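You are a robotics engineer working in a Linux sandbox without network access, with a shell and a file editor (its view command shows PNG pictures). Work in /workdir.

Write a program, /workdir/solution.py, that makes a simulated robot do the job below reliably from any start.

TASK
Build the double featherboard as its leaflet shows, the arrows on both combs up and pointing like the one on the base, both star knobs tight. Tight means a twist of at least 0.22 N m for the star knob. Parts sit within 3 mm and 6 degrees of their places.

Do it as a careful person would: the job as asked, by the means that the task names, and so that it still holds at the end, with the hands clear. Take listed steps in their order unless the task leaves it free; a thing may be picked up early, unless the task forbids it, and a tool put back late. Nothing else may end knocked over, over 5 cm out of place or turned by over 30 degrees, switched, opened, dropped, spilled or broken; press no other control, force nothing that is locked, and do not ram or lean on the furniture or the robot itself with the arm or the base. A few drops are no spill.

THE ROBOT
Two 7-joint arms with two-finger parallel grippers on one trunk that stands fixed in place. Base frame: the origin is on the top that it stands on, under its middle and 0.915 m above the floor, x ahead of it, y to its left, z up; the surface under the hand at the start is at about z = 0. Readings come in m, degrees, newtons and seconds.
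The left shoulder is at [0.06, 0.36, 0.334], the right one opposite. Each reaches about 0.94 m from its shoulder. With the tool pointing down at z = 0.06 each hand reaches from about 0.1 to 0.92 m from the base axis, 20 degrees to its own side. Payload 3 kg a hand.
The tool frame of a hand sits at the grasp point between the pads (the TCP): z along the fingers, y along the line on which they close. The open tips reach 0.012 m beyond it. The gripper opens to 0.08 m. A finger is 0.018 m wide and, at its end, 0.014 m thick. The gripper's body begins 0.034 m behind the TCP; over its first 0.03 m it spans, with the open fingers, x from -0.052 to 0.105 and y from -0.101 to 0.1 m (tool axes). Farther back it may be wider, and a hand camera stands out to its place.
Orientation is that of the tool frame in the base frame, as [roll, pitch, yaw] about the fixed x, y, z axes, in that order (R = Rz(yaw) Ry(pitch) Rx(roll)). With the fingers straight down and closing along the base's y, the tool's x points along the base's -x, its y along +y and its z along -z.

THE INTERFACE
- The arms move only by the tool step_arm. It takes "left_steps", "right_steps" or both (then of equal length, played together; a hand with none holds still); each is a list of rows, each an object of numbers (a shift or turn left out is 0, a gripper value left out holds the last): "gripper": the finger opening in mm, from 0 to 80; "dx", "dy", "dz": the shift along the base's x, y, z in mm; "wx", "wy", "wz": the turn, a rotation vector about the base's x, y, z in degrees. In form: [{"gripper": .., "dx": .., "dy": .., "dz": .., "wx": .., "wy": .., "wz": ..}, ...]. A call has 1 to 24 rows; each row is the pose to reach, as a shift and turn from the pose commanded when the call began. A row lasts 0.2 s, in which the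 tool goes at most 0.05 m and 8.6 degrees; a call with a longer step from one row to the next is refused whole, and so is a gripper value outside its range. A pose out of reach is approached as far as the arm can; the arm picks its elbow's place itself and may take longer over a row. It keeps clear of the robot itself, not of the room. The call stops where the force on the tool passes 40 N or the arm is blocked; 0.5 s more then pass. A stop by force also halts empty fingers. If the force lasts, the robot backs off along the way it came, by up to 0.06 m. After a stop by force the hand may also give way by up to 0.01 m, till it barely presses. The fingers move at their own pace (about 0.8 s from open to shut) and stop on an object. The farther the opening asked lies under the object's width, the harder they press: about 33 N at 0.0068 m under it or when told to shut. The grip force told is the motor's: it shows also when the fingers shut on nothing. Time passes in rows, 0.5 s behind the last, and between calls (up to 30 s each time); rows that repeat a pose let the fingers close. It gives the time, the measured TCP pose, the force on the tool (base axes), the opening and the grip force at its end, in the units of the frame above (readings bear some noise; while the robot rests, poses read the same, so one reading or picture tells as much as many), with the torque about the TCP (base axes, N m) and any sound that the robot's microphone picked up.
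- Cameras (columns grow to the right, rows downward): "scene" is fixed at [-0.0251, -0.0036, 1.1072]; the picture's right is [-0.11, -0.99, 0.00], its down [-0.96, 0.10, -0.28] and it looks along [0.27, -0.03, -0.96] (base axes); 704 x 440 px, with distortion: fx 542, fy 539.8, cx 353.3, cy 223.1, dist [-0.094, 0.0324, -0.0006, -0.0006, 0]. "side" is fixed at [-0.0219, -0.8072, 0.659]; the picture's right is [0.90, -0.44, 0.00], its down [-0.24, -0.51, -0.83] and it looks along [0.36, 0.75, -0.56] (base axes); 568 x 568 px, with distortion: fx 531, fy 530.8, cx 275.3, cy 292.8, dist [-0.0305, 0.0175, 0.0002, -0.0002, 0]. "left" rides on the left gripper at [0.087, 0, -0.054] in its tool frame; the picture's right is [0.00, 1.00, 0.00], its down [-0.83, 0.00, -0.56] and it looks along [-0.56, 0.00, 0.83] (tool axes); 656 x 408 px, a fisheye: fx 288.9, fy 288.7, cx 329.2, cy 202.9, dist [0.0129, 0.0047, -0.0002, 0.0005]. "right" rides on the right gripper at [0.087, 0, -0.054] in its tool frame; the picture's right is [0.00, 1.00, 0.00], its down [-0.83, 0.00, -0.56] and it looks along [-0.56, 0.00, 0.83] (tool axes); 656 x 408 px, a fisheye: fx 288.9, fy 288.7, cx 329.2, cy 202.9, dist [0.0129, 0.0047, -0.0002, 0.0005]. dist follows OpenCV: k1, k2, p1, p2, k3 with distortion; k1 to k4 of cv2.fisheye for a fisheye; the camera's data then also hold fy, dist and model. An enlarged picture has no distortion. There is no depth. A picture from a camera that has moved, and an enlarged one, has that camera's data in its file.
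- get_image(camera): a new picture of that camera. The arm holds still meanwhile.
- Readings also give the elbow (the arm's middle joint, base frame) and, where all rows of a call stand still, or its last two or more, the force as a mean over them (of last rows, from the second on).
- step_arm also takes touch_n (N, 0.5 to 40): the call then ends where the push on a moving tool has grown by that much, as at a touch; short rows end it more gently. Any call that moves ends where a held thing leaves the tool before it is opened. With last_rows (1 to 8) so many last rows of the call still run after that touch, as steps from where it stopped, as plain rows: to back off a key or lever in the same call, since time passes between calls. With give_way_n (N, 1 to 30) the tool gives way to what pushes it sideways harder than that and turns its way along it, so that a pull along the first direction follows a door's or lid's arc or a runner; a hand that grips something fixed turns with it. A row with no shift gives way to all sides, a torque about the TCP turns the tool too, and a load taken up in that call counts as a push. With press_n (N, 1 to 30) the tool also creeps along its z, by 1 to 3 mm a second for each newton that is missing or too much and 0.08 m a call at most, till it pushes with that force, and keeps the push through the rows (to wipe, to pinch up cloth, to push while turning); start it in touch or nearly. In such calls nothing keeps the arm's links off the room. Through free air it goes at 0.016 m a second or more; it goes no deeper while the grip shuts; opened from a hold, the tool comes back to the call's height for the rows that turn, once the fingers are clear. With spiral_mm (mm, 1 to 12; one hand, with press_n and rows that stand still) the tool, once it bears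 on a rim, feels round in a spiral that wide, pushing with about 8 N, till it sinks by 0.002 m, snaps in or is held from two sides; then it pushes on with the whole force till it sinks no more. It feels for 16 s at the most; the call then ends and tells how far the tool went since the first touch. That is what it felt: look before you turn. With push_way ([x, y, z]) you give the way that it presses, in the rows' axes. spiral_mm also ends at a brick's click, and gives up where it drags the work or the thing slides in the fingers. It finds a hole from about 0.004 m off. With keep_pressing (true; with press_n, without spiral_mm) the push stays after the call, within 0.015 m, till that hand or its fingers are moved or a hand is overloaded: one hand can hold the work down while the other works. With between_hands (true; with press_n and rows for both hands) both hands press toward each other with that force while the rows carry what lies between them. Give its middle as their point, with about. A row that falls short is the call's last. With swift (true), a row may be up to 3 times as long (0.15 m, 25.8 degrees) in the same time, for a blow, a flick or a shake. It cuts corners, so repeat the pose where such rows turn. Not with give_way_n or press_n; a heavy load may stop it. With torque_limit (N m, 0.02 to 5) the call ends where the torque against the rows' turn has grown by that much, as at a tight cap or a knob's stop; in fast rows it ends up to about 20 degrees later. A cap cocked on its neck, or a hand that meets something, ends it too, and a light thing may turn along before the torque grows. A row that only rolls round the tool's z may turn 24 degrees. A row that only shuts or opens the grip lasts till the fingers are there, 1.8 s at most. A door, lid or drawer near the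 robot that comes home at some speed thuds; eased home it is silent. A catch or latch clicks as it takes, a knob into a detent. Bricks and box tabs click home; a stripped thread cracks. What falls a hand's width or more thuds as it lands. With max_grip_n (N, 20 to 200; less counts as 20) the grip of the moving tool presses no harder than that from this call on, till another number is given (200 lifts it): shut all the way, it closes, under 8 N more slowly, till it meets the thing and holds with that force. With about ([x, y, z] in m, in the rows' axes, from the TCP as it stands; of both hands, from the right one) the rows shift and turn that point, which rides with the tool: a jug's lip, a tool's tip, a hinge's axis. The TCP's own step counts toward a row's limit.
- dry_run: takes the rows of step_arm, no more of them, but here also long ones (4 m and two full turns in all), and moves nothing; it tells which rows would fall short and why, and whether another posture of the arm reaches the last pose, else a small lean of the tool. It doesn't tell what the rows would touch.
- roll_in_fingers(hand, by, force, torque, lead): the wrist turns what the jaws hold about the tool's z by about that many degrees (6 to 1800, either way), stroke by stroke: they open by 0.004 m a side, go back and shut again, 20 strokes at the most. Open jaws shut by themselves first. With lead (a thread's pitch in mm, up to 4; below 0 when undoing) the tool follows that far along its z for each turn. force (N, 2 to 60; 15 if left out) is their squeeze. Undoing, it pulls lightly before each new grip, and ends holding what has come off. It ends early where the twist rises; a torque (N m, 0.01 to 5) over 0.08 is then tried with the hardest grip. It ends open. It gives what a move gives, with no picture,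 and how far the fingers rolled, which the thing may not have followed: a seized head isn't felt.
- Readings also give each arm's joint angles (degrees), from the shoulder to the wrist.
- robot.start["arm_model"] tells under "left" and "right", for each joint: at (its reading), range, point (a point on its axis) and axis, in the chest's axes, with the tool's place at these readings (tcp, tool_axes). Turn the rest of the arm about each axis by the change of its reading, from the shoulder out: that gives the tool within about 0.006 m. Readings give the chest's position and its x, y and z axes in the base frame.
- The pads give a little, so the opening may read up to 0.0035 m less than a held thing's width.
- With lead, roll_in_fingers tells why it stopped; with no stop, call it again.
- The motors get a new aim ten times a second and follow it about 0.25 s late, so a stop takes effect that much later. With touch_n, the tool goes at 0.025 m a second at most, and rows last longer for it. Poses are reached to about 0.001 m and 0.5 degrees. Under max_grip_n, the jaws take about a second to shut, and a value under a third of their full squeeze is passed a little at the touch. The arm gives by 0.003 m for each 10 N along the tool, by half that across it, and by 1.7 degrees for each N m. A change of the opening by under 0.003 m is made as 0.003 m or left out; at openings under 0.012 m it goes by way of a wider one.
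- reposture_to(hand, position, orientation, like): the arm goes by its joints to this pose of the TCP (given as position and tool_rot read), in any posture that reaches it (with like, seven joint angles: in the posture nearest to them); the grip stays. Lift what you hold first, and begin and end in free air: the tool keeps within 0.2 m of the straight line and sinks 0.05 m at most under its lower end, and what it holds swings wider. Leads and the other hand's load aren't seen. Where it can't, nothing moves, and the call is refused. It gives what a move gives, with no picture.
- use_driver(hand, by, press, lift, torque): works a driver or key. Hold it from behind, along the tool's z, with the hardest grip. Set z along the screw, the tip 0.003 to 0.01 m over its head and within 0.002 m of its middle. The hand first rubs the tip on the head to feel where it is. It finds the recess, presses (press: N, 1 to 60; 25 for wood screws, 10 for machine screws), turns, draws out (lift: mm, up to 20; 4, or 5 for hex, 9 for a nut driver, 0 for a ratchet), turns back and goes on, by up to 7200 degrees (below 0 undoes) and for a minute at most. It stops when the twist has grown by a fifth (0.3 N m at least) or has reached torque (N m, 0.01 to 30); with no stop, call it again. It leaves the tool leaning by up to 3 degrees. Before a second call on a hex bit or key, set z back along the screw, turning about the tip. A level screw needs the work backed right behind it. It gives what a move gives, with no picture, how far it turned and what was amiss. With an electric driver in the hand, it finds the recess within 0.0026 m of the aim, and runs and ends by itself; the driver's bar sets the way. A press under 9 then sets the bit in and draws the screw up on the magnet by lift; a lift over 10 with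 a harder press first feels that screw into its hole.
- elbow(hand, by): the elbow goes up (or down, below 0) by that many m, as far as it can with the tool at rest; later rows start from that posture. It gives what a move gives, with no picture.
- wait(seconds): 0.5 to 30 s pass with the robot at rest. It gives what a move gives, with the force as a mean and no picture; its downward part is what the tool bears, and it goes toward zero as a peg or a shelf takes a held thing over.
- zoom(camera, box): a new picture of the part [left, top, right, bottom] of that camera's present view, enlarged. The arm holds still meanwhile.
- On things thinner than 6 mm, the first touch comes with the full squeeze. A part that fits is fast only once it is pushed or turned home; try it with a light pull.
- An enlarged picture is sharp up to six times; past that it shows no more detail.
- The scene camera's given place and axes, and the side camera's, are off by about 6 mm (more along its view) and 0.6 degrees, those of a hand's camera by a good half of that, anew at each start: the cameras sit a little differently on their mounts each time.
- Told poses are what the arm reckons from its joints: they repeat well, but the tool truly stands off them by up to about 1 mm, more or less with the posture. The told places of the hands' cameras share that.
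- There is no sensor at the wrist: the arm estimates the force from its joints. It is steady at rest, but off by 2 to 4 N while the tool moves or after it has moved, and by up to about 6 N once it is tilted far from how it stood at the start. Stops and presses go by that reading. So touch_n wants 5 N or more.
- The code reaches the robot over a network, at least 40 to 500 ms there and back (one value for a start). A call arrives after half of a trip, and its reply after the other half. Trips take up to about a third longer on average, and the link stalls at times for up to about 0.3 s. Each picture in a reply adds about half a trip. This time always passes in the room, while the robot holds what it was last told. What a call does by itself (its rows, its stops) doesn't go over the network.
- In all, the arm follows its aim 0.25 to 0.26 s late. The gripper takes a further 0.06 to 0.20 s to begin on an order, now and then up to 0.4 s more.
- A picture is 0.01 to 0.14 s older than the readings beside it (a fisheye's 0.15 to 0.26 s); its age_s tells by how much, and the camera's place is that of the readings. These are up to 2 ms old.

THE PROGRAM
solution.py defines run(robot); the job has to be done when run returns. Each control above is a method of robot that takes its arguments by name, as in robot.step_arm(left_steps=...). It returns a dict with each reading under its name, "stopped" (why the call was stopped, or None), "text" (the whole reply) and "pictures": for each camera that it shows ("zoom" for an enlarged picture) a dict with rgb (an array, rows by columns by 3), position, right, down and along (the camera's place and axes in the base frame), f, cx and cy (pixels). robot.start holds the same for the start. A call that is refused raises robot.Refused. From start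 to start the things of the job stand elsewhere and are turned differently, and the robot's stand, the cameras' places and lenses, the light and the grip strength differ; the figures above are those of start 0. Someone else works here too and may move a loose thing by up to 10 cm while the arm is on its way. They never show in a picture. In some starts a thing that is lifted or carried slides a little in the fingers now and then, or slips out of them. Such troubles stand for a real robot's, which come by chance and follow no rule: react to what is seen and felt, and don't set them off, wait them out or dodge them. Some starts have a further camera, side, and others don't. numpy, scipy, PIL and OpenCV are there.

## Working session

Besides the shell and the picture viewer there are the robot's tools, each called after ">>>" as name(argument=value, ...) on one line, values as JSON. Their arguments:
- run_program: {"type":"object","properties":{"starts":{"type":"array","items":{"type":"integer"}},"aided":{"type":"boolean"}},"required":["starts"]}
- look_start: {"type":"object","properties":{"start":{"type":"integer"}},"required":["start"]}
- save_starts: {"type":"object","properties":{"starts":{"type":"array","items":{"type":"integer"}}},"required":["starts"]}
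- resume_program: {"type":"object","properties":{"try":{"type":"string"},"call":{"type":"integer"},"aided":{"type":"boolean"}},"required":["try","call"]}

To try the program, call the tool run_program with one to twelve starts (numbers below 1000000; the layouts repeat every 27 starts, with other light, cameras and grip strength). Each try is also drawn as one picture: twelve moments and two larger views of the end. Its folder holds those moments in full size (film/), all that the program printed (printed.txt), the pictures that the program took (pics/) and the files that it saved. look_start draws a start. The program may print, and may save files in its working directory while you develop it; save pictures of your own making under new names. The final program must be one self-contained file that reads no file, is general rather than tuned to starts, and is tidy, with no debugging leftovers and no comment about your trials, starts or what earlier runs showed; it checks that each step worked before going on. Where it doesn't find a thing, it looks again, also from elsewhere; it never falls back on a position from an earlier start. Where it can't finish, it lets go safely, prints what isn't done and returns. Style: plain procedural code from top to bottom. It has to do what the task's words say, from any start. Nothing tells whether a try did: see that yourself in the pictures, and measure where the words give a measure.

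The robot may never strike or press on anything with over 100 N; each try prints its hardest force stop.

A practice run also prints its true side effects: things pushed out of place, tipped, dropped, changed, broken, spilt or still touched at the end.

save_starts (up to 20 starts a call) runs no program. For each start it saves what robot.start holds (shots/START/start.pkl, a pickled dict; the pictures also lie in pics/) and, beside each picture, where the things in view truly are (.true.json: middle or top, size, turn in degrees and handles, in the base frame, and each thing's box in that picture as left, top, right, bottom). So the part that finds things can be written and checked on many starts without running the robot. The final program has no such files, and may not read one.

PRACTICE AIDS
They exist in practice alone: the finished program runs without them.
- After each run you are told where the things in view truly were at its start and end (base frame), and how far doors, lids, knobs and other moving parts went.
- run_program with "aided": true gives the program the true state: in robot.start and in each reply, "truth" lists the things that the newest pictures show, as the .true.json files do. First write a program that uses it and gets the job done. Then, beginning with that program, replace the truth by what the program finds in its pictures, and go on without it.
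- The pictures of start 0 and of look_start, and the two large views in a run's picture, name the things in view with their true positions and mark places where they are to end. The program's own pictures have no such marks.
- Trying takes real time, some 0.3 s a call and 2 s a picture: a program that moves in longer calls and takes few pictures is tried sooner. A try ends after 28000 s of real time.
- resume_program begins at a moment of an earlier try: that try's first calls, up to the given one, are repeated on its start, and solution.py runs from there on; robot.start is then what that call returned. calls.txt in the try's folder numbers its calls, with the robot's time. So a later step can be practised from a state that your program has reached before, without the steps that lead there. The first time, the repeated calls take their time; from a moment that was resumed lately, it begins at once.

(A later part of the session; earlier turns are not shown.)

>>> run_program(starts=[236,237,238,239,240,241,242,243,244,245,246,247])

```text
start 236: the program ran to its end; ended at 895 s after 524 calls; force stops 0; side effects: none; picture: runs/052_start236/film.png
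truly, at the start (base frame, m): maple featherboard comb middle [0.235, 0.334, 0.027], turned -90.0 degrees; aluminium spacer middle [0.429, -0.085, 0.022], turned -52.0 degrees; brass washer middle [0.22, -0.135, 0.021], turned 180.0 degrees; maple featherboard comb middle [0.365, 0.334, 0.027], turned -90.0 degrees; aluminium spacer middle [0.164, -0.071, 0.022], turned -31.0 degrees; brass washer middle [0.31, -0.135, 0.021], turned 180.0 degrees; star knob middle [0.39, -0.003, 0.024], turned -178.0 degrees; star knob middle [0.24, -0.274, 0.024], turned 62.0 degrees; trivet leaflet middle [0.581, -0.1, 0.133], turned -90.0 degrees; featherboard leaflet middle [0.582, 0.353, 0.133], turned -90.0 degrees; ear defenders middle [0.53, -0.416, 0.041], turned -90.0 degrees; blue kit board middle [0.31, 0.1, 0.01], turned -90.0 degrees; featherboard base middle [0.237, 0.1, 0.051], turned -90.0 degrees
truly, at the end (base frame, m): maple featherboard comb middle [0.276, 0.099, 0.035], turned -91.0 degrees; aluminium spacer middle [0.262, 0.146, 0.052], turned -79.0 degrees; brass washer middle [0.262, 0.145, 0.077], turned 29.0 degrees; maple featherboard comb middle [0.276, 0.1, 0.069], turned -91.0 degrees; aluminium spacer middle [0.261, 0.056, 0.052], turned 103.0 degrees; brass washer middle [0.26, 0.056, 0.077], turned 124.0 degrees; star knob middle [0.262, 0.146, 0.09], turned 30.0 degrees; star knob middle [0.261, 0.056, 0.09], turned 163.0 degrees; fixings box latch middle [0.414, -0.591, 0.141], turned to 0.0 degrees (shut 0.0, open 100.0); steel bench weight middle [0.27, -0.541, 0.101], turned -90.0 degrees; featherboard leaflet middle [0.582, 0.353, 0.133], turned -90.0 degrees; ear defenders middle [0.53, -0.416, 0.041], turned -90.0 degrees; dowel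 box lid middle [0.27, -0.541, 0.068], turned -96.0 degrees; hinge middle [0.48, -0.645, 0.093], turned -90.0 degrees; fixings box lid middle [0.48, -0.741, 0.15], turned -90.0 degrees; dowel box middle [0.27, -0.541, 0.03], turned -96.0 degrees
truly, parts that move: fixings box latch turns from 0 (shut) to 100 (open) degrees: 0 at the start, 0 to 0 on the way, 0 at the end
At the lower comb: a comb slipped out of the right hand
The featherboard is built and both knobs are tight.

start 237: the program ran to its end; ended at 998 s after 512 calls; force stops 0; side effects: none; picture: runs/052_start237/film.png
truly, at the start (base frame, m): maple featherboard comb middle [0.235, 0.334, 0.027], turned -90.0 degrees; aluminium spacer middle [0.16, -0.032, 0.022], turned -111.0 degrees; brass washer middle [0.22, -0.135, 0.021], turned 180.0 degrees; maple featherboard comb middle [0.365, 0.334, 0.027], turned -90.0 degrees; aluminium spacer middle [0.243, -0.217, 0.022], turned -165.0 degrees; brass washer middle [0.31, -0.135, 0.021], turned 180.0 degrees; star knob middle [0.375, -0.11, 0.024], turned 17.0 degrees; star knob middle [0.418, -0.013, 0.024], turned -64.0 degrees; trivet leaflet middle [0.581, -0.1, 0.133], turned -90.0 degrees; ear defenders middle [0.53, -0.416, 0.041], turned -90.0 degrees; featherboard leaflet middle [0.583, 0.346, 0.133], turned -88.0 degrees; fixings box latch middle [0.414, -0.591, 0.141], turned to 0.0 degrees (shut 0.0, open 100.0); hinge middle [0.48, -0.645, 0.093], turned -90.0 degrees
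truly, at the end (base frame, m): maple featherboard comb middle [0.274, 0.1, 0.035], turned -90.0 degrees; aluminium spacer middle [0.259, 0.055, 0.052], turned 83.0 degrees; brass washer middle [0.26, 0.145, 0.077], turned -1.0 degrees; maple featherboard comb middle [0.275, 0.098, 0.069], turned -92.0 degrees; aluminium spacer middle [0.26, 0.145, 0.052], turned -45.0 degrees; brass washer middle [0.259, 0.056, 0.077], turned -135.0 degrees; star knob middle [0.26, 0.055, 0.09], turned -155.0 degrees; star knob middle [0.26, 0.145, 0.09], turned -34.0 degrees; fixings box latch middle [0.414, -0.591, 0.141], turned to 0.0 degrees (shut 0.0, open 100.0); steel bench weight middle [0.27, -0.541, 0.101], turned -90.0 degrees; featherboard leaflet middle [0.583, 0.346, 0.133], turned -88.0 degrees; ear defenders middle [0.53, -0.416, 0.041], turned -90.0 degrees; dowel box lid middle [0.27, -0.541, 0.068], turned -96.0 degrees; hinge middle [0.48, -0.645, 0.093], turned -90.0 degrees; fixings box lid middle [0.48, -0.741, 0.15], turned -90.0 degrees; dowel box middle [0.27, -0.541, 0.03], turned -96.0 degrees
truly, parts that move: fixings box latch turns from 0 (shut) to 100 (open) degrees: 0 at the start, 0 to 0 on the way, 0 at the end
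At the second knob: the right hand got no proper hold of a knob
The featherboard is built and both knobs are tight.

start 238: the program ran to its end; ended at 909 s after 547 calls; force stops 0; side effects: none; picture: runs/052_start238/film.png
truly, at the start (base frame, m): maple featherboard comb middle [0.285, 0.234, 0.027], turned -90.0 degrees; aluminium spacer middle [0.186, -0.357, 0.011], turned 93.0 degrees; brass washer middle [0.27, -0.235, 0.021], turned 180.0 degrees; maple featherboard comb middle [0.415, 0.234, 0.027], turned -90.0 degrees; aluminium spacer middle [0.416, -0.249, 0.022], turned 90.0 degrees; brass washer middle [0.36, -0.235, 0.021], turned 180.0 degrees; star knob middle [0.192, -0.162, 0.012], turned -27.0 degrees; star knob middle [0.288, -0.403, 0.018], turned -1.0 degrees; featherboard leaflet middle [0.633, 0.237, 0.133], turned -89.0 degrees; trivet leaflet middle [0.631, -0.2, 0.133], turned -90.0 degrees; ear defenders middle [0.58, -0.516, 0.041], turned -90.0 degrees; fixings box latch middle [0.464, -0.691, 0.141], turned to 0.0 degrees (shut 0.0, open 100.0); steel bench weight middle [0.32, -0.641, 0.101], turned -90.0 degrees; dowel box lid middle [0.32, -0.641, 0.068], turned -96.0 degrees
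truly, at the end (base frame, m): maple featherboard comb middle [0.325, -0.002, 0.035], turned -91.0 degrees; aluminium spacer middle [0.309, -0.047, 0.052], turned 0.0 degrees; brass washer middle [0.31, 0.044, 0.077], turned -164.0 degrees; maple featherboard comb middle [0.326, -0.002, 0.069], turned -92.0 degrees; aluminium spacer middle [0.311, 0.044, 0.052], turned 89.0 degrees; brass washer middle [0.309, -0.046, 0.077], turned 31.0 degrees; star knob middle [0.31, -0.046, 0.09], turned -77.0 degrees; star knob middle [0.311, 0.044, 0.09], turned 79.0 degrees; fixings box latch middle [0.464, -0.691, 0.141], turned to 0.0 degrees (shut 0.0, open 100.0); steel bench weight middle [0.32, -0.641, 0.101], turned -90.0 degrees; ear defenders middle [0.58, -0.516, 0.041], turned -90.0 degrees; dowel box lid middle [0.32, -0.641, 0.068], turned -96.0 degrees; featherboard leaflet middle [0.633, 0.237, 0.133], turned -89.0 degrees; trivet leaflet middle [0.631, -0.2, 0.133], turned -90.0 degrees; dowel box middle [0.32, -0.641, 0.03], turned -96.0 degrees
truly, parts that move: fixings box latch turns from 0 (shut) to 100 (open) degrees: 0 at the start, 0 to 0 on the way, 0 at the end
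The featherboard is built and both knobs are tight.

start 239: the program ran to its end; ended at 1926 s after 1017 calls; force stops 0; side effects: none; picture: runs/052_start239/film.png
truly, at the start (base frame, m): maple featherboard comb middle [0.285, 0.234, 0.027], turned -90.0 degrees; aluminium spacer middle [0.183, -0.298, 0.011], turned 89.0 degrees; brass washer middle [0.27, -0.235, 0.021], turned -180.0 degrees; maple featherboard comb middle [0.415, 0.234, 0.027], turned -90.0 degrees; aluminium spacer middle [0.389, -0.393, 0.01], turned 55.0 degrees; brass washer middle [0.36, -0.235, 0.021], turned -180.0 degrees; star knob middle [0.335, -0.302, 0.024], turned 71.0 degrees; star knob middle [0.44, -0.033, 0.024], turned 104.0 degrees; fixings box latch middle [0.464, -0.691, 0.141], turned to 0.0 degrees (shut 0.0, open 100.0); steel bench weight middle [0.32, -0.641, 0.101], turned -90.0 degrees; trivet leaflet middle [0.631, -0.2, 0.133], turned -90.0 degrees; dowel box lid middle [0.32, -0.641, 0.068], turned -96.0 degrees; ear defenders middle [0.58, -0.516, 0.041], turned -90.0 degrees; dowel box middle [0.32, -0.641, 0.03], turned -96.0 degrees; featherboard leaflet middle [0.63, 0.249, 0.133], turned -90.0 degrees; fixings box lid middle [0.53, -0.841, 0.15], turned -90.0 degrees
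truly, at the end (base frame, m): maple featherboard comb middle [0.325, 0.0, 0.035], turned -90.0 degrees; aluminium spacer middle [0.31, 0.045, 0.052], turned 4.0 degrees; brass washer middle [0.27, -0.235, 0.021], turned 180.0 degrees; maple featherboard comb middle [0.415, 0.234, 0.027], turned -90.0 degrees; aluminium spacer middle [0.529, -0.276, 0.015], turned 116.0 degrees; brass washer middle [0.36, -0.235, 0.021], turned 180.0 degrees; star knob middle [0.335, -0.302, 0.024], turned 71.0 degrees; star knob middle [0.44, -0.033, 0.024], turned 104.0 degrees; fixings box latch middle [0.464, -0.691, 0.141], turned to 0.0 degrees (shut 0.0, open 100.0); steel bench weight middle [0.32, -0.641, 0.101], turned -90.0 degrees; ear defenders middle [0.58, -0.516, 0.041], turned -90.0 degrees; dowel box lid middle [0.32, -0.641, 0.068], turned -96.0 degrees; featherboard leaflet middle [0.63, 0.249, 0.133], turned -90.0 degrees; trivet leaflet middle [0.631, -0.2, 0.133], turned -90.0 degrees; dowel box middle [0.32, -0.641, 0.03], turned -96.0 degrees
truly, parts that move: fixings box latch turns from 0 (shut) to 100 (open) degrees: 0 at the start, 0 to 0 on the way, 0 at the end
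At the first spacer: the right hand got no proper hold of a spacer
At the first spacer: a spacer slipped out of the right hand
At the first spacer: a spacer slipped out of the right hand
At the first spacer: a spacer slipped out of the left hand
At the second spacer: the spacer is not where it was
At the second spacer: the spacer is not where it was
At the second spacer: the spacer is not where it was
At the second spacer: the spacer is not where it was
Stopping: no spacer is to be found
Not done: the second spacer is not fitted, the upper comb is not fitted, the first washer is not fitted, the second washer is not fitted, the first knob is not fitted, the second knob is not fitted, the first knob is not tight, the second knob is not tight

start 240: the program ran to its end; ended at 1115 s after 583 calls; force stops 0; side effects: none; picture: runs/052_start240/film.png
truly, at the start (base frame, m): maple featherboard comb middle [0.285, 0.234, 0.027], turned -90.0 degrees; aluminium spacer middle [0.192, -0.107, 0.01], turned 74.0 degrees; brass washer middle [0.27, -0.235, 0.021], turned 180.0 degrees; maple featherboard comb middle [0.415, 0.234, 0.027], turned -90.0 degrees; aluminium spacer middle [0.456, -0.117, 0.022], turned 13.0 degrees; brass washer middle [0.36, -0.235, 0.021], turned 180.0 degrees; star knob middle [0.207, -0.264, 0.024], turned 12.0 degrees; star knob middle [0.229, -0.17, 0.024], turned -164.0 degrees; ear defenders middle [0.58, -0.516, 0.041], turned -90.0 degrees; trivet leaflet middle [0.631, -0.2, 0.133], turned -90.0 degrees; featherboard leaflet middle [0.631, 0.24, 0.133], turned -90.0 degrees; fixings box latch middle [0.464, -0.691, 0.141], turned to 0.0 degrees (shut 0.0, open 100.0); steel bench weight middle [0.32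, -0.641, 0.101], turned -90.0 degrees; blue kit board middle [0.36, 0.0, 0.01], turned -90.0 degrees; hinge middle [0.53, -0.745, 0.093], turned -90.0 degrees; dowel box lid middle [0.32, -0.641, 0.068], turned -96.0 degrees
truly, at the end (base frame, m): maple featherboard comb middle [0.326, -0.003, 0.035], turned -90.0 degrees; aluminium spacer middle [0.31, -0.046, 0.052], turned 74.0 degrees; brass washer middle [0.312, 0.044, 0.077], turned 178.0 degrees; maple featherboard comb middle [0.327, -0.002, 0.069], turned -92.0 degrees; aluminium spacer middle [0.312, 0.044, 0.052], turned 6.0 degrees; brass washer middle [0.311, -0.046, 0.077], turned -129.0 degrees; star knob middle [0.312, 0.044, 0.09], turned -167.0 degrees; star knob middle [0.311, -0.046, 0.09], turned 167.0 degrees; fixings box latch middle [0.464, -0.691, 0.141], turned to 0.0 degrees (shut 0.0, open 100.0); steel bench weight middle [0.32, -0.641, 0.101], turned -90.0 degrees; ear defenders middle [0.58, -0.516, 0.041], turned -90.0 degrees; dowel box lid middle [0.32, -0.641, 0.068], turned -96.0 degrees; featherboard leaflet middle [0.631, 0.24, 0.133], turned -90.0 degrees; trivet leaflet middle [0.631, -0.2, 0.133], turned -90.0 degrees; dowel box middle [0.32, -0.641, 0.03], turned -96.0 degrees; hinge middle [0.53, -0.745, 0.093], turned -90.0 degrees
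truly, parts that move: fixings box latch turns from 0 (shut) to 100 (open) degrees: 0 at the start, 0 to 0 on the way, 0 at the end
At the upper comb: a comb slipped out of the left hand
At the upper comb: a comb slipped out of the left hand
At the second knob: the left arm has no room where it is to go
At the second knob: the knob is not where it was
The featherboard is built and both knobs are tight.

start 241: the program ran to its end; ended at 944 s after 544 calls; force stops 0; side effects: none; picture: runs/052_start241/film.png
truly, at the start (base frame, m): maple featherboard comb middle [0.235, 0.284, 0.027], turned -90.0 degrees; aluminium spacer middle [0.144, -0.121, 0.01], turned 168.0 degrees; brass washer middle [0.22, -0.185, 0.021], turned 180.0 degrees; maple featherboard comb middle [0.365, 0.284, 0.027], turned -90.0 degrees; aluminium spacer middle [0.441, -0.083, 0.022], turned -3.0 degrees; brass washer middle [0.31, -0.185, 0.021], turned 180.0 degrees; star knob middle [0.282, -0.399, 0.012], turned 141.0 degrees; star knob middle [0.391, -0.201, 0.024], turned -29.0 degrees; ear defenders middle [0.53, -0.466, 0.041], turned -90.0 degrees; trivet leaflet middle [0.581, -0.15, 0.133], turned -90.0 degrees; featherboard leaflet middle [0.581, 0.29, 0.133], turned -90.0 degrees; fixings box latch middle [0.414, -0.641, 0.141], turned to 0.0 degrees (shut 0.0, open 100.0); steel bench weight middle [0.27, -0.591, 0.101], turned -90.0 degrees; blue kit board middle [0.31, 0.05, 0.01], turned -90.0 degrees; dowel box lid middle [0.27, -0.591, 0.068], turned -96.0 degrees; hinge middle [0.48, -0.695, 0.093], turned -90.0 degrees
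truly, at the end (base frame, m): maple featherboard comb middle [0.275, 0.049, 0.035], turned -90.0 degrees; aluminium spacer middle [0.26, 0.004, 0.052], turned 167.0 degrees; brass washer middle [0.261, 0.094, 0.077], turned 164.0 degrees; maple featherboard comb middle [0.276, 0.048, 0.069], turned -92.0 degrees; aluminium spacer middle [0.261, 0.094, 0.052], turned -34.0 degrees; brass washer middle [0.26, 0.005, 0.077], turned -108.0 degrees; star knob middle [0.261, 0.094, 0.09], turned 6.0 degrees; star knob middle [0.261, 0.004, 0.09], turned -23.0 degrees; fixings box latch middle [0.414, -0.641, 0.141], turned to 0.0 degrees (shut 0.0, open 100.0); ear defenders middle [0.53, -0.466, 0.041], turned -90.0 degrees; featherboard leaflet middle [0.581, 0.29, 0.133], turned -90.0 degrees; steel bench weight middle [0.27, -0.591, 0.101], turned -90.0 degrees; dowel box lid middle [0.27, -0.591, 0.068], turned -96.0 degrees; hinge middle [0.48, -0.695, 0.093], turned -90.0 degrees; dowel box middle [0.27, -0.591, 0.03], turned -96.0 degrees; trivet leaflet middle [0.581, -0.15, 0.133], turned -90.0 degrees
truly, parts that move: fixings box latch turns from 0 (shut) to 100 (open) degrees: 0 at the start, 0 to 0 on the way, 0 at the end
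At the first knob: a knob slipped out of the right hand
The featherboard is built and both knobs are tight.

start 242: the program ran to its end; ended at 1063 s after 595 calls; force stops 1, the hardest at 40 N; side effects: none; picture: runs/052_start242/film.png
truly, at the start (base frame, m): maple featherboard comb middle [0.285, 0.234, 0.027], turned -90.0 degrees; aluminium spacer middle [0.401, -0.092, 0.022], turned 145.0 degrees; brass washer middle [0.27, -0.235, 0.021], turned -180.0 degrees; maple featherboard comb middle [0.415, 0.234, 0.027], turned -90.0 degrees; aluminium spacer middle [0.484, 0.095, 0.022], turned -78.0 degrees; brass washer middle [0.36, -0.235, 0.021], turned -180.0 degrees; star knob middle [0.458, -0.2, 0.024], turned 5.0 degrees; star knob middle [0.194, -0.174, 0.012], turned -80.0 degrees; featherboard leaflet middle [0.631, 0.24, 0.133], turned -90.0 degrees; trivet leaflet middle [0.631, -0.2, 0.133], turned -90.0 degrees; ear defenders middle [0.58, -0.516, 0.041], turned -90.0 degrees; blue kit board middle [0.36, 0.0, 0.01], turned -90.0 degrees; featherboard base middle [0.287, 0.0, 0.051], turned -90.0 degrees; fixings box latch middle [0.464, -0.691, 0.141], turned to 0.0 degrees (shut 0.0, open 100.0)
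truly, at the end (base frame, m): maple featherboard comb middle [0.325, -0.003, 0.035], turned -91.0 degrees; aluminium spacer middle [0.309, -0.047, 0.052], turned 113.0 degrees; brass washer middle [0.31, 0.043, 0.077], turned -151.0 degrees; maple featherboard comb middle [0.326, -0.002, 0.069], turned -91.0 degrees; aluminium spacer middle [0.31, 0.043, 0.052], turned -78.0 degrees; brass washer middle [0.309, -0.046, 0.077], turned -129.0 degrees; star knob middle [0.309, -0.047, 0.09], turned -178.0 degrees; star knob middle [0.31, 0.043, 0.09], turned -64.0 degrees; fixings box latch middle [0.464, -0.691, 0.141], turned to 0.0 degrees (shut 0.0, open 100.0); steel bench weight middle [0.32, -0.641, 0.101], turned -90.0 degrees; ear defenders middle [0.58, -0.516, 0.041], turned -90.0 degrees; dowel box lid middle [0.32, -0.641, 0.068], turned -96.0 degrees; featherboard leaflet middle [0.631, 0.24, 0.133], turned -90.0 degrees; trivet leaflet middle [0.631, -0.2, 0.133], turned -90.0 degrees; dowel box middle [0.32, -0.641, 0.03], turned -96.0 degrees
truly, parts that move: fixings box latch turns from 0 (shut) to 100 (open) degrees: 0 at the start, 0 to 0 on the way, 0 at the end
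At the first washer: a washer slipped out of the left hand
At the first washer: the right hand got no proper hold of a washer
At the first washer: the washer cannot be fitted as it sits in the hand
The featherboard is built and both knobs are tight.

start 243: the program ran to its end; ended at 834 s after 499 calls; force stops 0; side effects: none; picture: runs/052_start243/film.png
truly, at the start (base frame, m): maple featherboard comb middle [0.285, 0.234, 0.027], turned -90.0 degrees; aluminium spacer middle [0.45, -0.34, 0.022], turned -113.0 degrees; brass washer middle [0.27, -0.235, 0.021], turned 180.0 degrees; maple featherboard comb middle [0.415, 0.234, 0.027], turned -90.0 degrees; aluminium spacer middle [0.311, -0.369, 0.022], turned -108.0 degrees; brass washer middle [0.36, -0.235, 0.021], turned 180.0 degrees; star knob middle [0.211, -0.208, 0.024], turned -163.0 degrees; star knob middle [0.367, -0.086, 0.024], turned 94.0 degrees; trivet leaflet middle [0.631, -0.2, 0.133], turned -90.0 degrees; ear defenders middle [0.58, -0.516, 0.041], turned -90.0 degrees; fixings box latch middle [0.464, -0.691, 0.141], turned to 0.0 degrees (shut 0.0, open 100.0); featherboard leaflet middle [0.638, 0.24, 0.133], turned -91.0 degrees; steel bench weight middle [0.32, -0.641, 0.101], turned -90.0 degrees; dowel box lid middle [0.32, -0.641, 0.068], turned -96.0 degrees; blue kit board middle [0.36, 0.0, 0.01], turned -90.0 degrees; hinge middle [0.53, -0.745, 0.093], turned -90.0 degrees
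truly, at the end (base frame, m): maple featherboard comb middle [0.324, 0.0, 0.035], turned -90.0 degrees; aluminium spacer middle [0.311, 0.046, 0.052], turned -112.0 degrees; brass washer middle [0.31, 0.046, 0.077], turned -178.0 degrees; maple featherboard comb middle [0.324, 0.001, 0.069], turned -90.0 degrees; aluminium spacer middle [0.31, -0.044, 0.052], turned -64.0 degrees; brass washer middle [0.31, -0.044, 0.077], turned 178.0 degrees; star knob middle [0.31, 0.046, 0.09], turned 178.0 degrees; star knob middle [0.311, -0.044, 0.09], turned -176.0 degrees; fixings box latch middle [0.464, -0.691, 0.141], turned to 0.0 degrees (shut 0.0, open 100.0); steel bench weight middle [0.32, -0.641, 0.101], turned -90.0 degrees; ear defenders middle [0.58, -0.516, 0.041], turned -90.0 degrees; dowel box lid middle [0.32, -0.641, 0.068], turned -96.0 degrees; featherboard leaflet middle [0.638, 0.24, 0.133], turned -91.0 degrees; trivet leaflet middle [0.631, -0.2, 0.133], turned -90.0 degrees; dowel box middle [0.32, -0.641, 0.03], turned -96.0 degrees
truly, parts that move: fixings box latch turns from 0 (shut) to 100 (open) degrees: 0 at the start, 0 to 0 on the way, 0 at the end
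The featherboard is built and both knobs are tight.

start 244: the program ran to its end; ended at 854 s after 478 calls; force stops 0; side effects: none; picture: runs/052_start244/film.png
truly, at the start (base frame, m): maple featherboard comb middle [0.285, 0.234, 0.027], turned -90.0 degrees; aluminium spacer middle [0.211, -0.323, 0.022], turned -127.0 degrees; brass washer middle [0.27, -0.235, 0.021], turned -180.0 degrees; maple featherboard comb middle [0.415, 0.234, 0.027], turned -90.0 degrees; aluminium spacer middle [0.463, -0.011, 0.022], turned 173.0 degrees; brass washer middle [0.36, -0.235, 0.021], turned -180.0 degrees; star knob middle [0.364, -0.393, 0.012], turned 167.0 degrees; star knob middle [0.453, -0.073, 0.024], turned -97.0 degrees; ear defenders middle [0.58, -0.516, 0.041], turned -90.0 degrees; fixings box latch middle [0.464, -0.691, 0.141], turned to 0.0 degrees (shut 0.0, open 100.0); steel bench weight middle [0.32, -0.641, 0.101], turned -90.0 degrees; hinge middle [0.53, -0.745, 0.093], turned -90.0 degrees; dowel box lid middle [0.32, -0.641, 0.068], turned -96.0 degrees; trivet leaflet middle [0.631, -0.2, 0.133], turned -90.0 degrees; featherboard leaflet middle [0.631, 0.24, 0.133], turned -90.0 degrees; dowel box middle [0.32, -0.641, 0.03], turned -96.0 degrees
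truly, at the end (base frame, m): maple featherboard comb middle [0.324, -0.001, 0.035], turned -91.0 degrees; aluminium spacer middle [0.309, -0.045, 0.052], turned 7.0 degrees; brass washer middle [0.31, 0.045, 0.077], turned 175.0 degrees; maple featherboard comb middle [0.325, -0.002, 0.069], turned -92.0 degrees; aluminium spacer middle [0.31, 0.044, 0.052], turned 141.0 degrees; brass washer middle [0.309, -0.045, 0.077], turned -100.0 degrees; star knob middle [0.309, -0.045, 0.09], turned -124.0 degrees; star knob middle [0.311, 0.045, 0.09], turned 75.0 degrees; fixings box latch middle [0.464, -0.691, 0.141], turned to 0.0 degrees (shut 0.0, open 100.0); steel bench weight middle [0.32, -0.641, 0.101], turned -90.0 degrees; ear defenders middle [0.58, -0.516, 0.041], turned -90.0 degrees; dowel box lid middle [0.32, -0.641, 0.068], turned -96.0 degrees; featherboard leaflet middle [0.631, 0.24, 0.133], turned -90.0 degrees; trivet leaflet middle [0.631, -0.2, 0.133], turned -90.0 degrees; dowel box middle [0.32, -0.641, 0.03], turned -96.0 degrees
truly, parts that move: fixings box latch turns from 0 (shut) to 100 (open) degrees: 0 at the start, 0 to 0 on the way, 0 at the end
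The featherboard is built and both knobs are tight.

start 245: the program ran to its end; ended at 849 s after 501 calls; force stops 0; side effects: none; picture: runs/052_start245/film.png
truly, at the start (base frame, m): maple featherboard comb middle [0.285, 0.234, 0.027], turned -90.0 degrees; aluminium spacer middle [0.488, 0.09, 0.022], turned -10.0 degrees; brass washer middle [0.27, -0.235, 0.021], turned 180.0 degrees; maple featherboard comb middle [0.415, 0.234, 0.027], turned -90.0 degrees; aluminium spacer middle [0.379, 0.124, 0.022], turned 119.0 degrees; brass washer middle [0.36, -0.235, 0.021], turned 180.0 degrees; star knob middle [0.304, -0.286, 0.024], turned -104.0 degrees; star knob middle [0.419, -0.235, 0.024], turned -52.0 degrees; featherboard leaflet middle [0.631, 0.24, 0.133], turned -90.0 degrees; trivet leaflet middle [0.631, -0.2, 0.133], turned -90.0 degrees; ear defenders middle [0.58, -0.516, 0.041], turned -90.0 degrees; fixings box latch middle [0.464, -0.691, 0.141], turned to 0.0 degrees (shut 0.0, open 100.0)
truly, at the end (base frame, m): maple featherboard comb middle [0.327, -0.002, 0.035], turned -91.0 degrees; aluminium spacer middle [0.311, -0.046, 0.052], turned 17.0 degrees; brass washer middle [0.313, 0.044, 0.077], turned 178.0 degrees; maple featherboard comb middle [0.327, -0.001, 0.069], turned -92.0 degrees; aluminium spacer middle [0.314, 0.045, 0.052], turned 176.0 degrees; brass washer middle [0.311, -0.045, 0.077], turned 175.0 degrees; star knob middle [0.312, -0.045, 0.09], turned -80.0 degrees; star knob middle [0.314, 0.044, 0.09], turned 137.0 degrees; fixings box latch middle [0.464, -0.691, 0.141], turned to 0.0 degrees (shut 0.0, open 100.0); steel bench weight middle [0.32, -0.641, 0.101],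 turned -90.0 degrees; ear defenders middle [0.58, -0.516, 0.041], turned -90.0 degrees; dowel box lid middle [0.32, -0.641, 0.068], turned -96.0 degrees; featherboard leaflet middle [0.631, 0.24, 0.133], turned -90.0 degrees; trivet leaflet middle [0.631, -0.2, 0.133], turned -90.0 degrees; dowel box middle [0.32, -0.641, 0.03], turned -96.0 degrees
truly, parts that move: fixings box latch turns from 0 (shut) to 100 (open) degrees: 0 at the start, 0 to 0 on the way, 0 at the end
At the second washer: the second washer is not seen to sit in its place
The featherboard is built and both knobs are tight.

start 246: the program ran to its end; ended at 910 s after 519 calls; force stops 0; side effects: none; picture: runs/052_start246/film.png
truly, at the start (base frame, m): maple featherboard comb middle [0.235, 0.284, 0.027], turned -90.0 degrees; aluminium spacer middle [0.169, 0.116, 0.022], turned -87.0 degrees; brass washer middle [0.22, -0.185, 0.021], turned 180.0 degrees; maple featherboard comb middle [0.365, 0.284, 0.027], turned -90.0 degrees; aluminium spacer middle [0.332, -0.081, 0.022], turned 117.0 degrees; brass washer middle [0.31, -0.185, 0.021], turned 180.0 degrees; star knob middle [0.266, -0.37, 0.018], turned 76.0 degrees; star knob middle [0.384, -0.023, 0.024], turned -150.0 degrees; ear defenders middle [0.53, -0.466, 0.041], turned -90.0 degrees; trivet leaflet middle [0.581, -0.15, 0.133], turned -90.0 degrees; featherboard leaflet middle [0.581, 0.29, 0.133], turned -90.0 degrees; fixings box latch middle [0.414, -0.641, 0.141], turned to 0.0 degrees (shut 0.0, open 100.0); steel bench weight middle [0.27, -0.591, 0.101], turned -90.0 degrees; dowel box lid middle [0.27, -0.591, 0.068], turned -96.0 degrees; hinge middle [0.48, -0.695,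 0.093], turned -90.0 degrees; dowel box middle [0.27, -0.591, 0.03], turned -96.0 degrees
truly, at the end (base frame, m): maple featherboard comb middle [0.274, 0.051, 0.035], turned -91.0 degrees; aluminium spacer middle [0.258, 0.006, 0.052], turned -118.0 degrees; brass washer middle [0.26, 0.096, 0.077], turned 178.0 degrees; maple featherboard comb middle [0.275, 0.049, 0.069], turned -92.0 degrees; aluminium spacer middle [0.26, 0.096, 0.052], turned 25.0 degrees; brass washer middle [0.258, 0.007, 0.077], turned -167.0 degrees; star knob middle [0.261, 0.096, 0.09], turned -151.0 degrees; star knob middle [0.259, 0.006, 0.09], turned 164.0 degrees; fixings box latch middle [0.414, -0.641, 0.141], turned to 0.0 degrees (shut 0.0, open 100.0); ear defenders middle [0.53, -0.466, 0.041], turned -90.0 degrees; featherboard leaflet middle [0.581, 0.29, 0.133], turned -90.0 degrees; steel bench weight middle [0.27, -0.591, 0.101], turned -90.0 degrees; dowel box lid middle [0.27, -0.591, 0.068], turned -96.0 degrees; hinge middle [0.48, -0.695, 0.093], turned -90.0 degrees; dowel box middle [0.27, -0.591, 0.03], turned -96.0 degrees; trivet leaflet middle [0.581, -0.15, 0.133], turned -90.0 degrees
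truly, parts that move: fixings box latch turns from 0 (shut) to 100 (open) degrees: 0 at the start, 0 to 0 on the way, 0 at the end
The featherboard is built and both knobs are tight.

start 247: the program ran to its end; ended at 1115 s after 595 calls; force stops 0; side effects: none; picture: runs/052_start247/film.png
truly, at the start (base frame, m): maple featherboard comb middle [0.235, 0.334, 0.027], turned -90.0 degrees; aluminium spacer middle [0.338, 0.028, 0.022], turned 109.0 degrees; brass washer middle [0.22, -0.135, 0.021], turned 180.0 degrees; maple featherboard comb middle [0.365, 0.334, 0.027], turned -90.0 degrees; aluminium spacer middle [0.332, 0.082, 0.022], turned -38.0 degrees; brass washer middle [0.31, -0.135, 0.021], turned 180.0 degrees; star knob middle [0.372, -0.037, 0.024], turned 39.0 degrees; star knob middle [0.184, -0.055, 0.024], turned -38.0 degrees; featherboard leaflet middle [0.584, 0.341, 0.133], turned -91.0 degrees; trivet leaflet middle [0.581, -0.1, 0.133], turned -90.0 degrees; ear defenders middle [0.53, -0.416, 0.041], turned -90.0 degrees
truly, at the end (base frame, m): maple featherboard comb middle [0.272, 0.1, 0.035], turned -91.0 degrees; aluminium spacer middle [0.259, 0.145, 0.052], turned 166.0 degrees; brass washer middle [0.259, 0.145, 0.077], turned -4.0 degrees; maple featherboard comb middle [0.274, 0.099, 0.069], turned -93.0 degrees; aluminium spacer middle [0.256, 0.056, 0.052], turned -129.0 degrees; brass washer middle [0.256, 0.056, 0.077], turned -149.0 degrees; star knob middle [0.257, 0.055, 0.09], turned -162.0 degrees; star knob middle [0.259, 0.145, 0.09], turned 81.0 degrees; fixings box latch middle [0.414, -0.591, 0.141], turned to 0.0 degrees (shut 0.0, open 100.0); steel bench weight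 middle [0.27, -0.541, 0.101], turned -90.0 degrees; featherboard leaflet middle [0.584, 0.341, 0.133], turned -91.0 degrees; ear defenders middle [0.53, -0.416, 0.041], turned -90.0 degrees; dowel box lid middle [0.27, -0.541, 0.068], turned -96.0 degrees; hinge middle [0.48, -0.645, 0.093], turned -90.0 degrees; fixings box lid middle [0.48, -0.741, 0.15], turned -90.0 degrees; dowel box middle [0.27, -0.541, 0.03], turned -96.0 degrees
truly, parts that move: fixings box latch turns from 0 (shut) to 100 (open) degrees: 0 at the start, 0 to 0 on the way, 0 at the end
At the second knob: the knob is not where it was
The featherboard is built and both knobs are tight.
```

```bash
cd /workdir; md5sum solution.py; ls runs/052_start239 runs/052_start239/film; ls runs/052_start239/pics | wc -l; cat runs/052_start239/printed.txt | tail -40
```

```text
f4b7856333cc07cbfdb26f3387a72c9e  solution.py
runs/052_start239:
calls.txt
film
film.png
pics
printed.txt
solution.py

runs/052_start239/film:
00_0s.png
01_51s.png
02_97s.png
03_181s.png
04_282s.png
05_450s.png
06_656s.png
07_823s.png
08_1014s.png
09_1322s.png
10_1625s.png
11_1926s.png
1126
At the first spacer: the right hand got no proper hold of a spacer
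At the first spacer: a spacer slipped out of the right hand
At the first spacer: a spacer slipped out of the right hand
At the first spacer: a spacer slipped out of the left hand
At the second spacer: the spacer is not where it was
At the second spacer: the spacer is not where it was
At the second spacer: the spacer is not where it was
At the second spacer: the spacer is not where it was
Stopping: no spacer is to be found
Not done: the second spacer is not fitted, the upper comb is not fitted, the first washer is not fitted, the second washer is not fitted, the first knob is not fitted, the second knob is not fitted, the first knob is not tight, the second knob is not tight
```

```bash
cd /workdir; wc -l src/*; cat src/e_room.py
```

```text
   131 src/a_head.py
    15 src/a_zdbg.py
   405 src/b_arm.py
   125 src/c_shapes.py
   247 src/d_see.py
    50 src/e_room.py
    61 src/f_look.py
   335 src/g_find.py
   324 src/h_plan.py
   194 src/i_hand.py
   303 src/j_fit.py
   219 src/k_run.py
  2409 total

# ---------------------------------------------------------------- the bench

BOARD_SIZE = np.array([0.31, 0.76, 0.012])
BOARD_TOP = 0.012
WALL_ASIDE = 0.59
RISERS = [(x, -0.235) for x in (-0.09, 0)] + [(x, 0.234 + y) for x in (-0.075, 0.055) for y in (-0.045, 0.045)]


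def ground_blocks():
    """The bench top, the kit board and the risers on it."""
    blocks = [block([0, 0, -0.5], [4, 4, 1]), block([0, 0, BOARD_TOP / 2], BOARD_SIZE)]
    blocks += [block([x, y, BOARD_TOP + 0.004], [0.043, 0.012, 0.008]) for x, y in RISERS]
    return [(now.board @ T, half) for T, half in blocks]


def room_blocks():
    """The space round the kit board that the arms keep out of: walls, leaflets, other gear, the camera's post."""
    lean = turn([0, 1, 0], 36)
    around = [block([0, WALL_ASIDE + 0.5, 1], [4, 1, 3]), block([0.87, 0, 1], [1, 4, 3]),
              block(np.array([0.172, 0.05, 0]) + lean @ [0.05, 0, 0.165], [0.1, 0.94, 0.34], lean),
              block([0.22, -0.53, 0.04], [0.2, 0.17, 0.09]), block([-0.04, -0.75, 0.04], [0.15, 0.4, 0.08]),
              block([0.1, -1.09, 0.09], [0.5, 1.0, 0.18])]
    camera_post = [block([-0.04, 0, 0.6], [0.14, 0.09, 1.2]), block([0, 0, 0.03], [0.15, 0.11, 0.06])]
    return [(now.board @ T, half) for T, half in around] + camera_post


def riders(kind, T, level=False):
    """The parts that are fitted on a thing that stands at T: as they were last seen, or else pressed level."""
    return [Record(kind=part.kind, T=T @ (pose(part.spot) if level and part.kind == "comb" else part.T))
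            for part in now.fitted.values() if kind == "base"]


def known(but=None, level=False):
    """All parts whose places are known, except those in the hands."""
    things = [thing for thing in now.things if thing is not but]
    return things + [part for thing in things for part in riders(thing.kind, thing.T, level)]


def blocks_of(things):
    return [(thing.T @ T, half) for thing in things for T, half in SHAPES[thing.kind].blocks]


def obstacles(but=None, level=False):
    return ground_blocks() + room_blocks() + blocks_of(known(but, level))


def bearers(things):
    """The blocks on which a small part may lie."""
    return ground_blocks() + blocks_of(thing for thing in things if thing.kind in LARGE)
```

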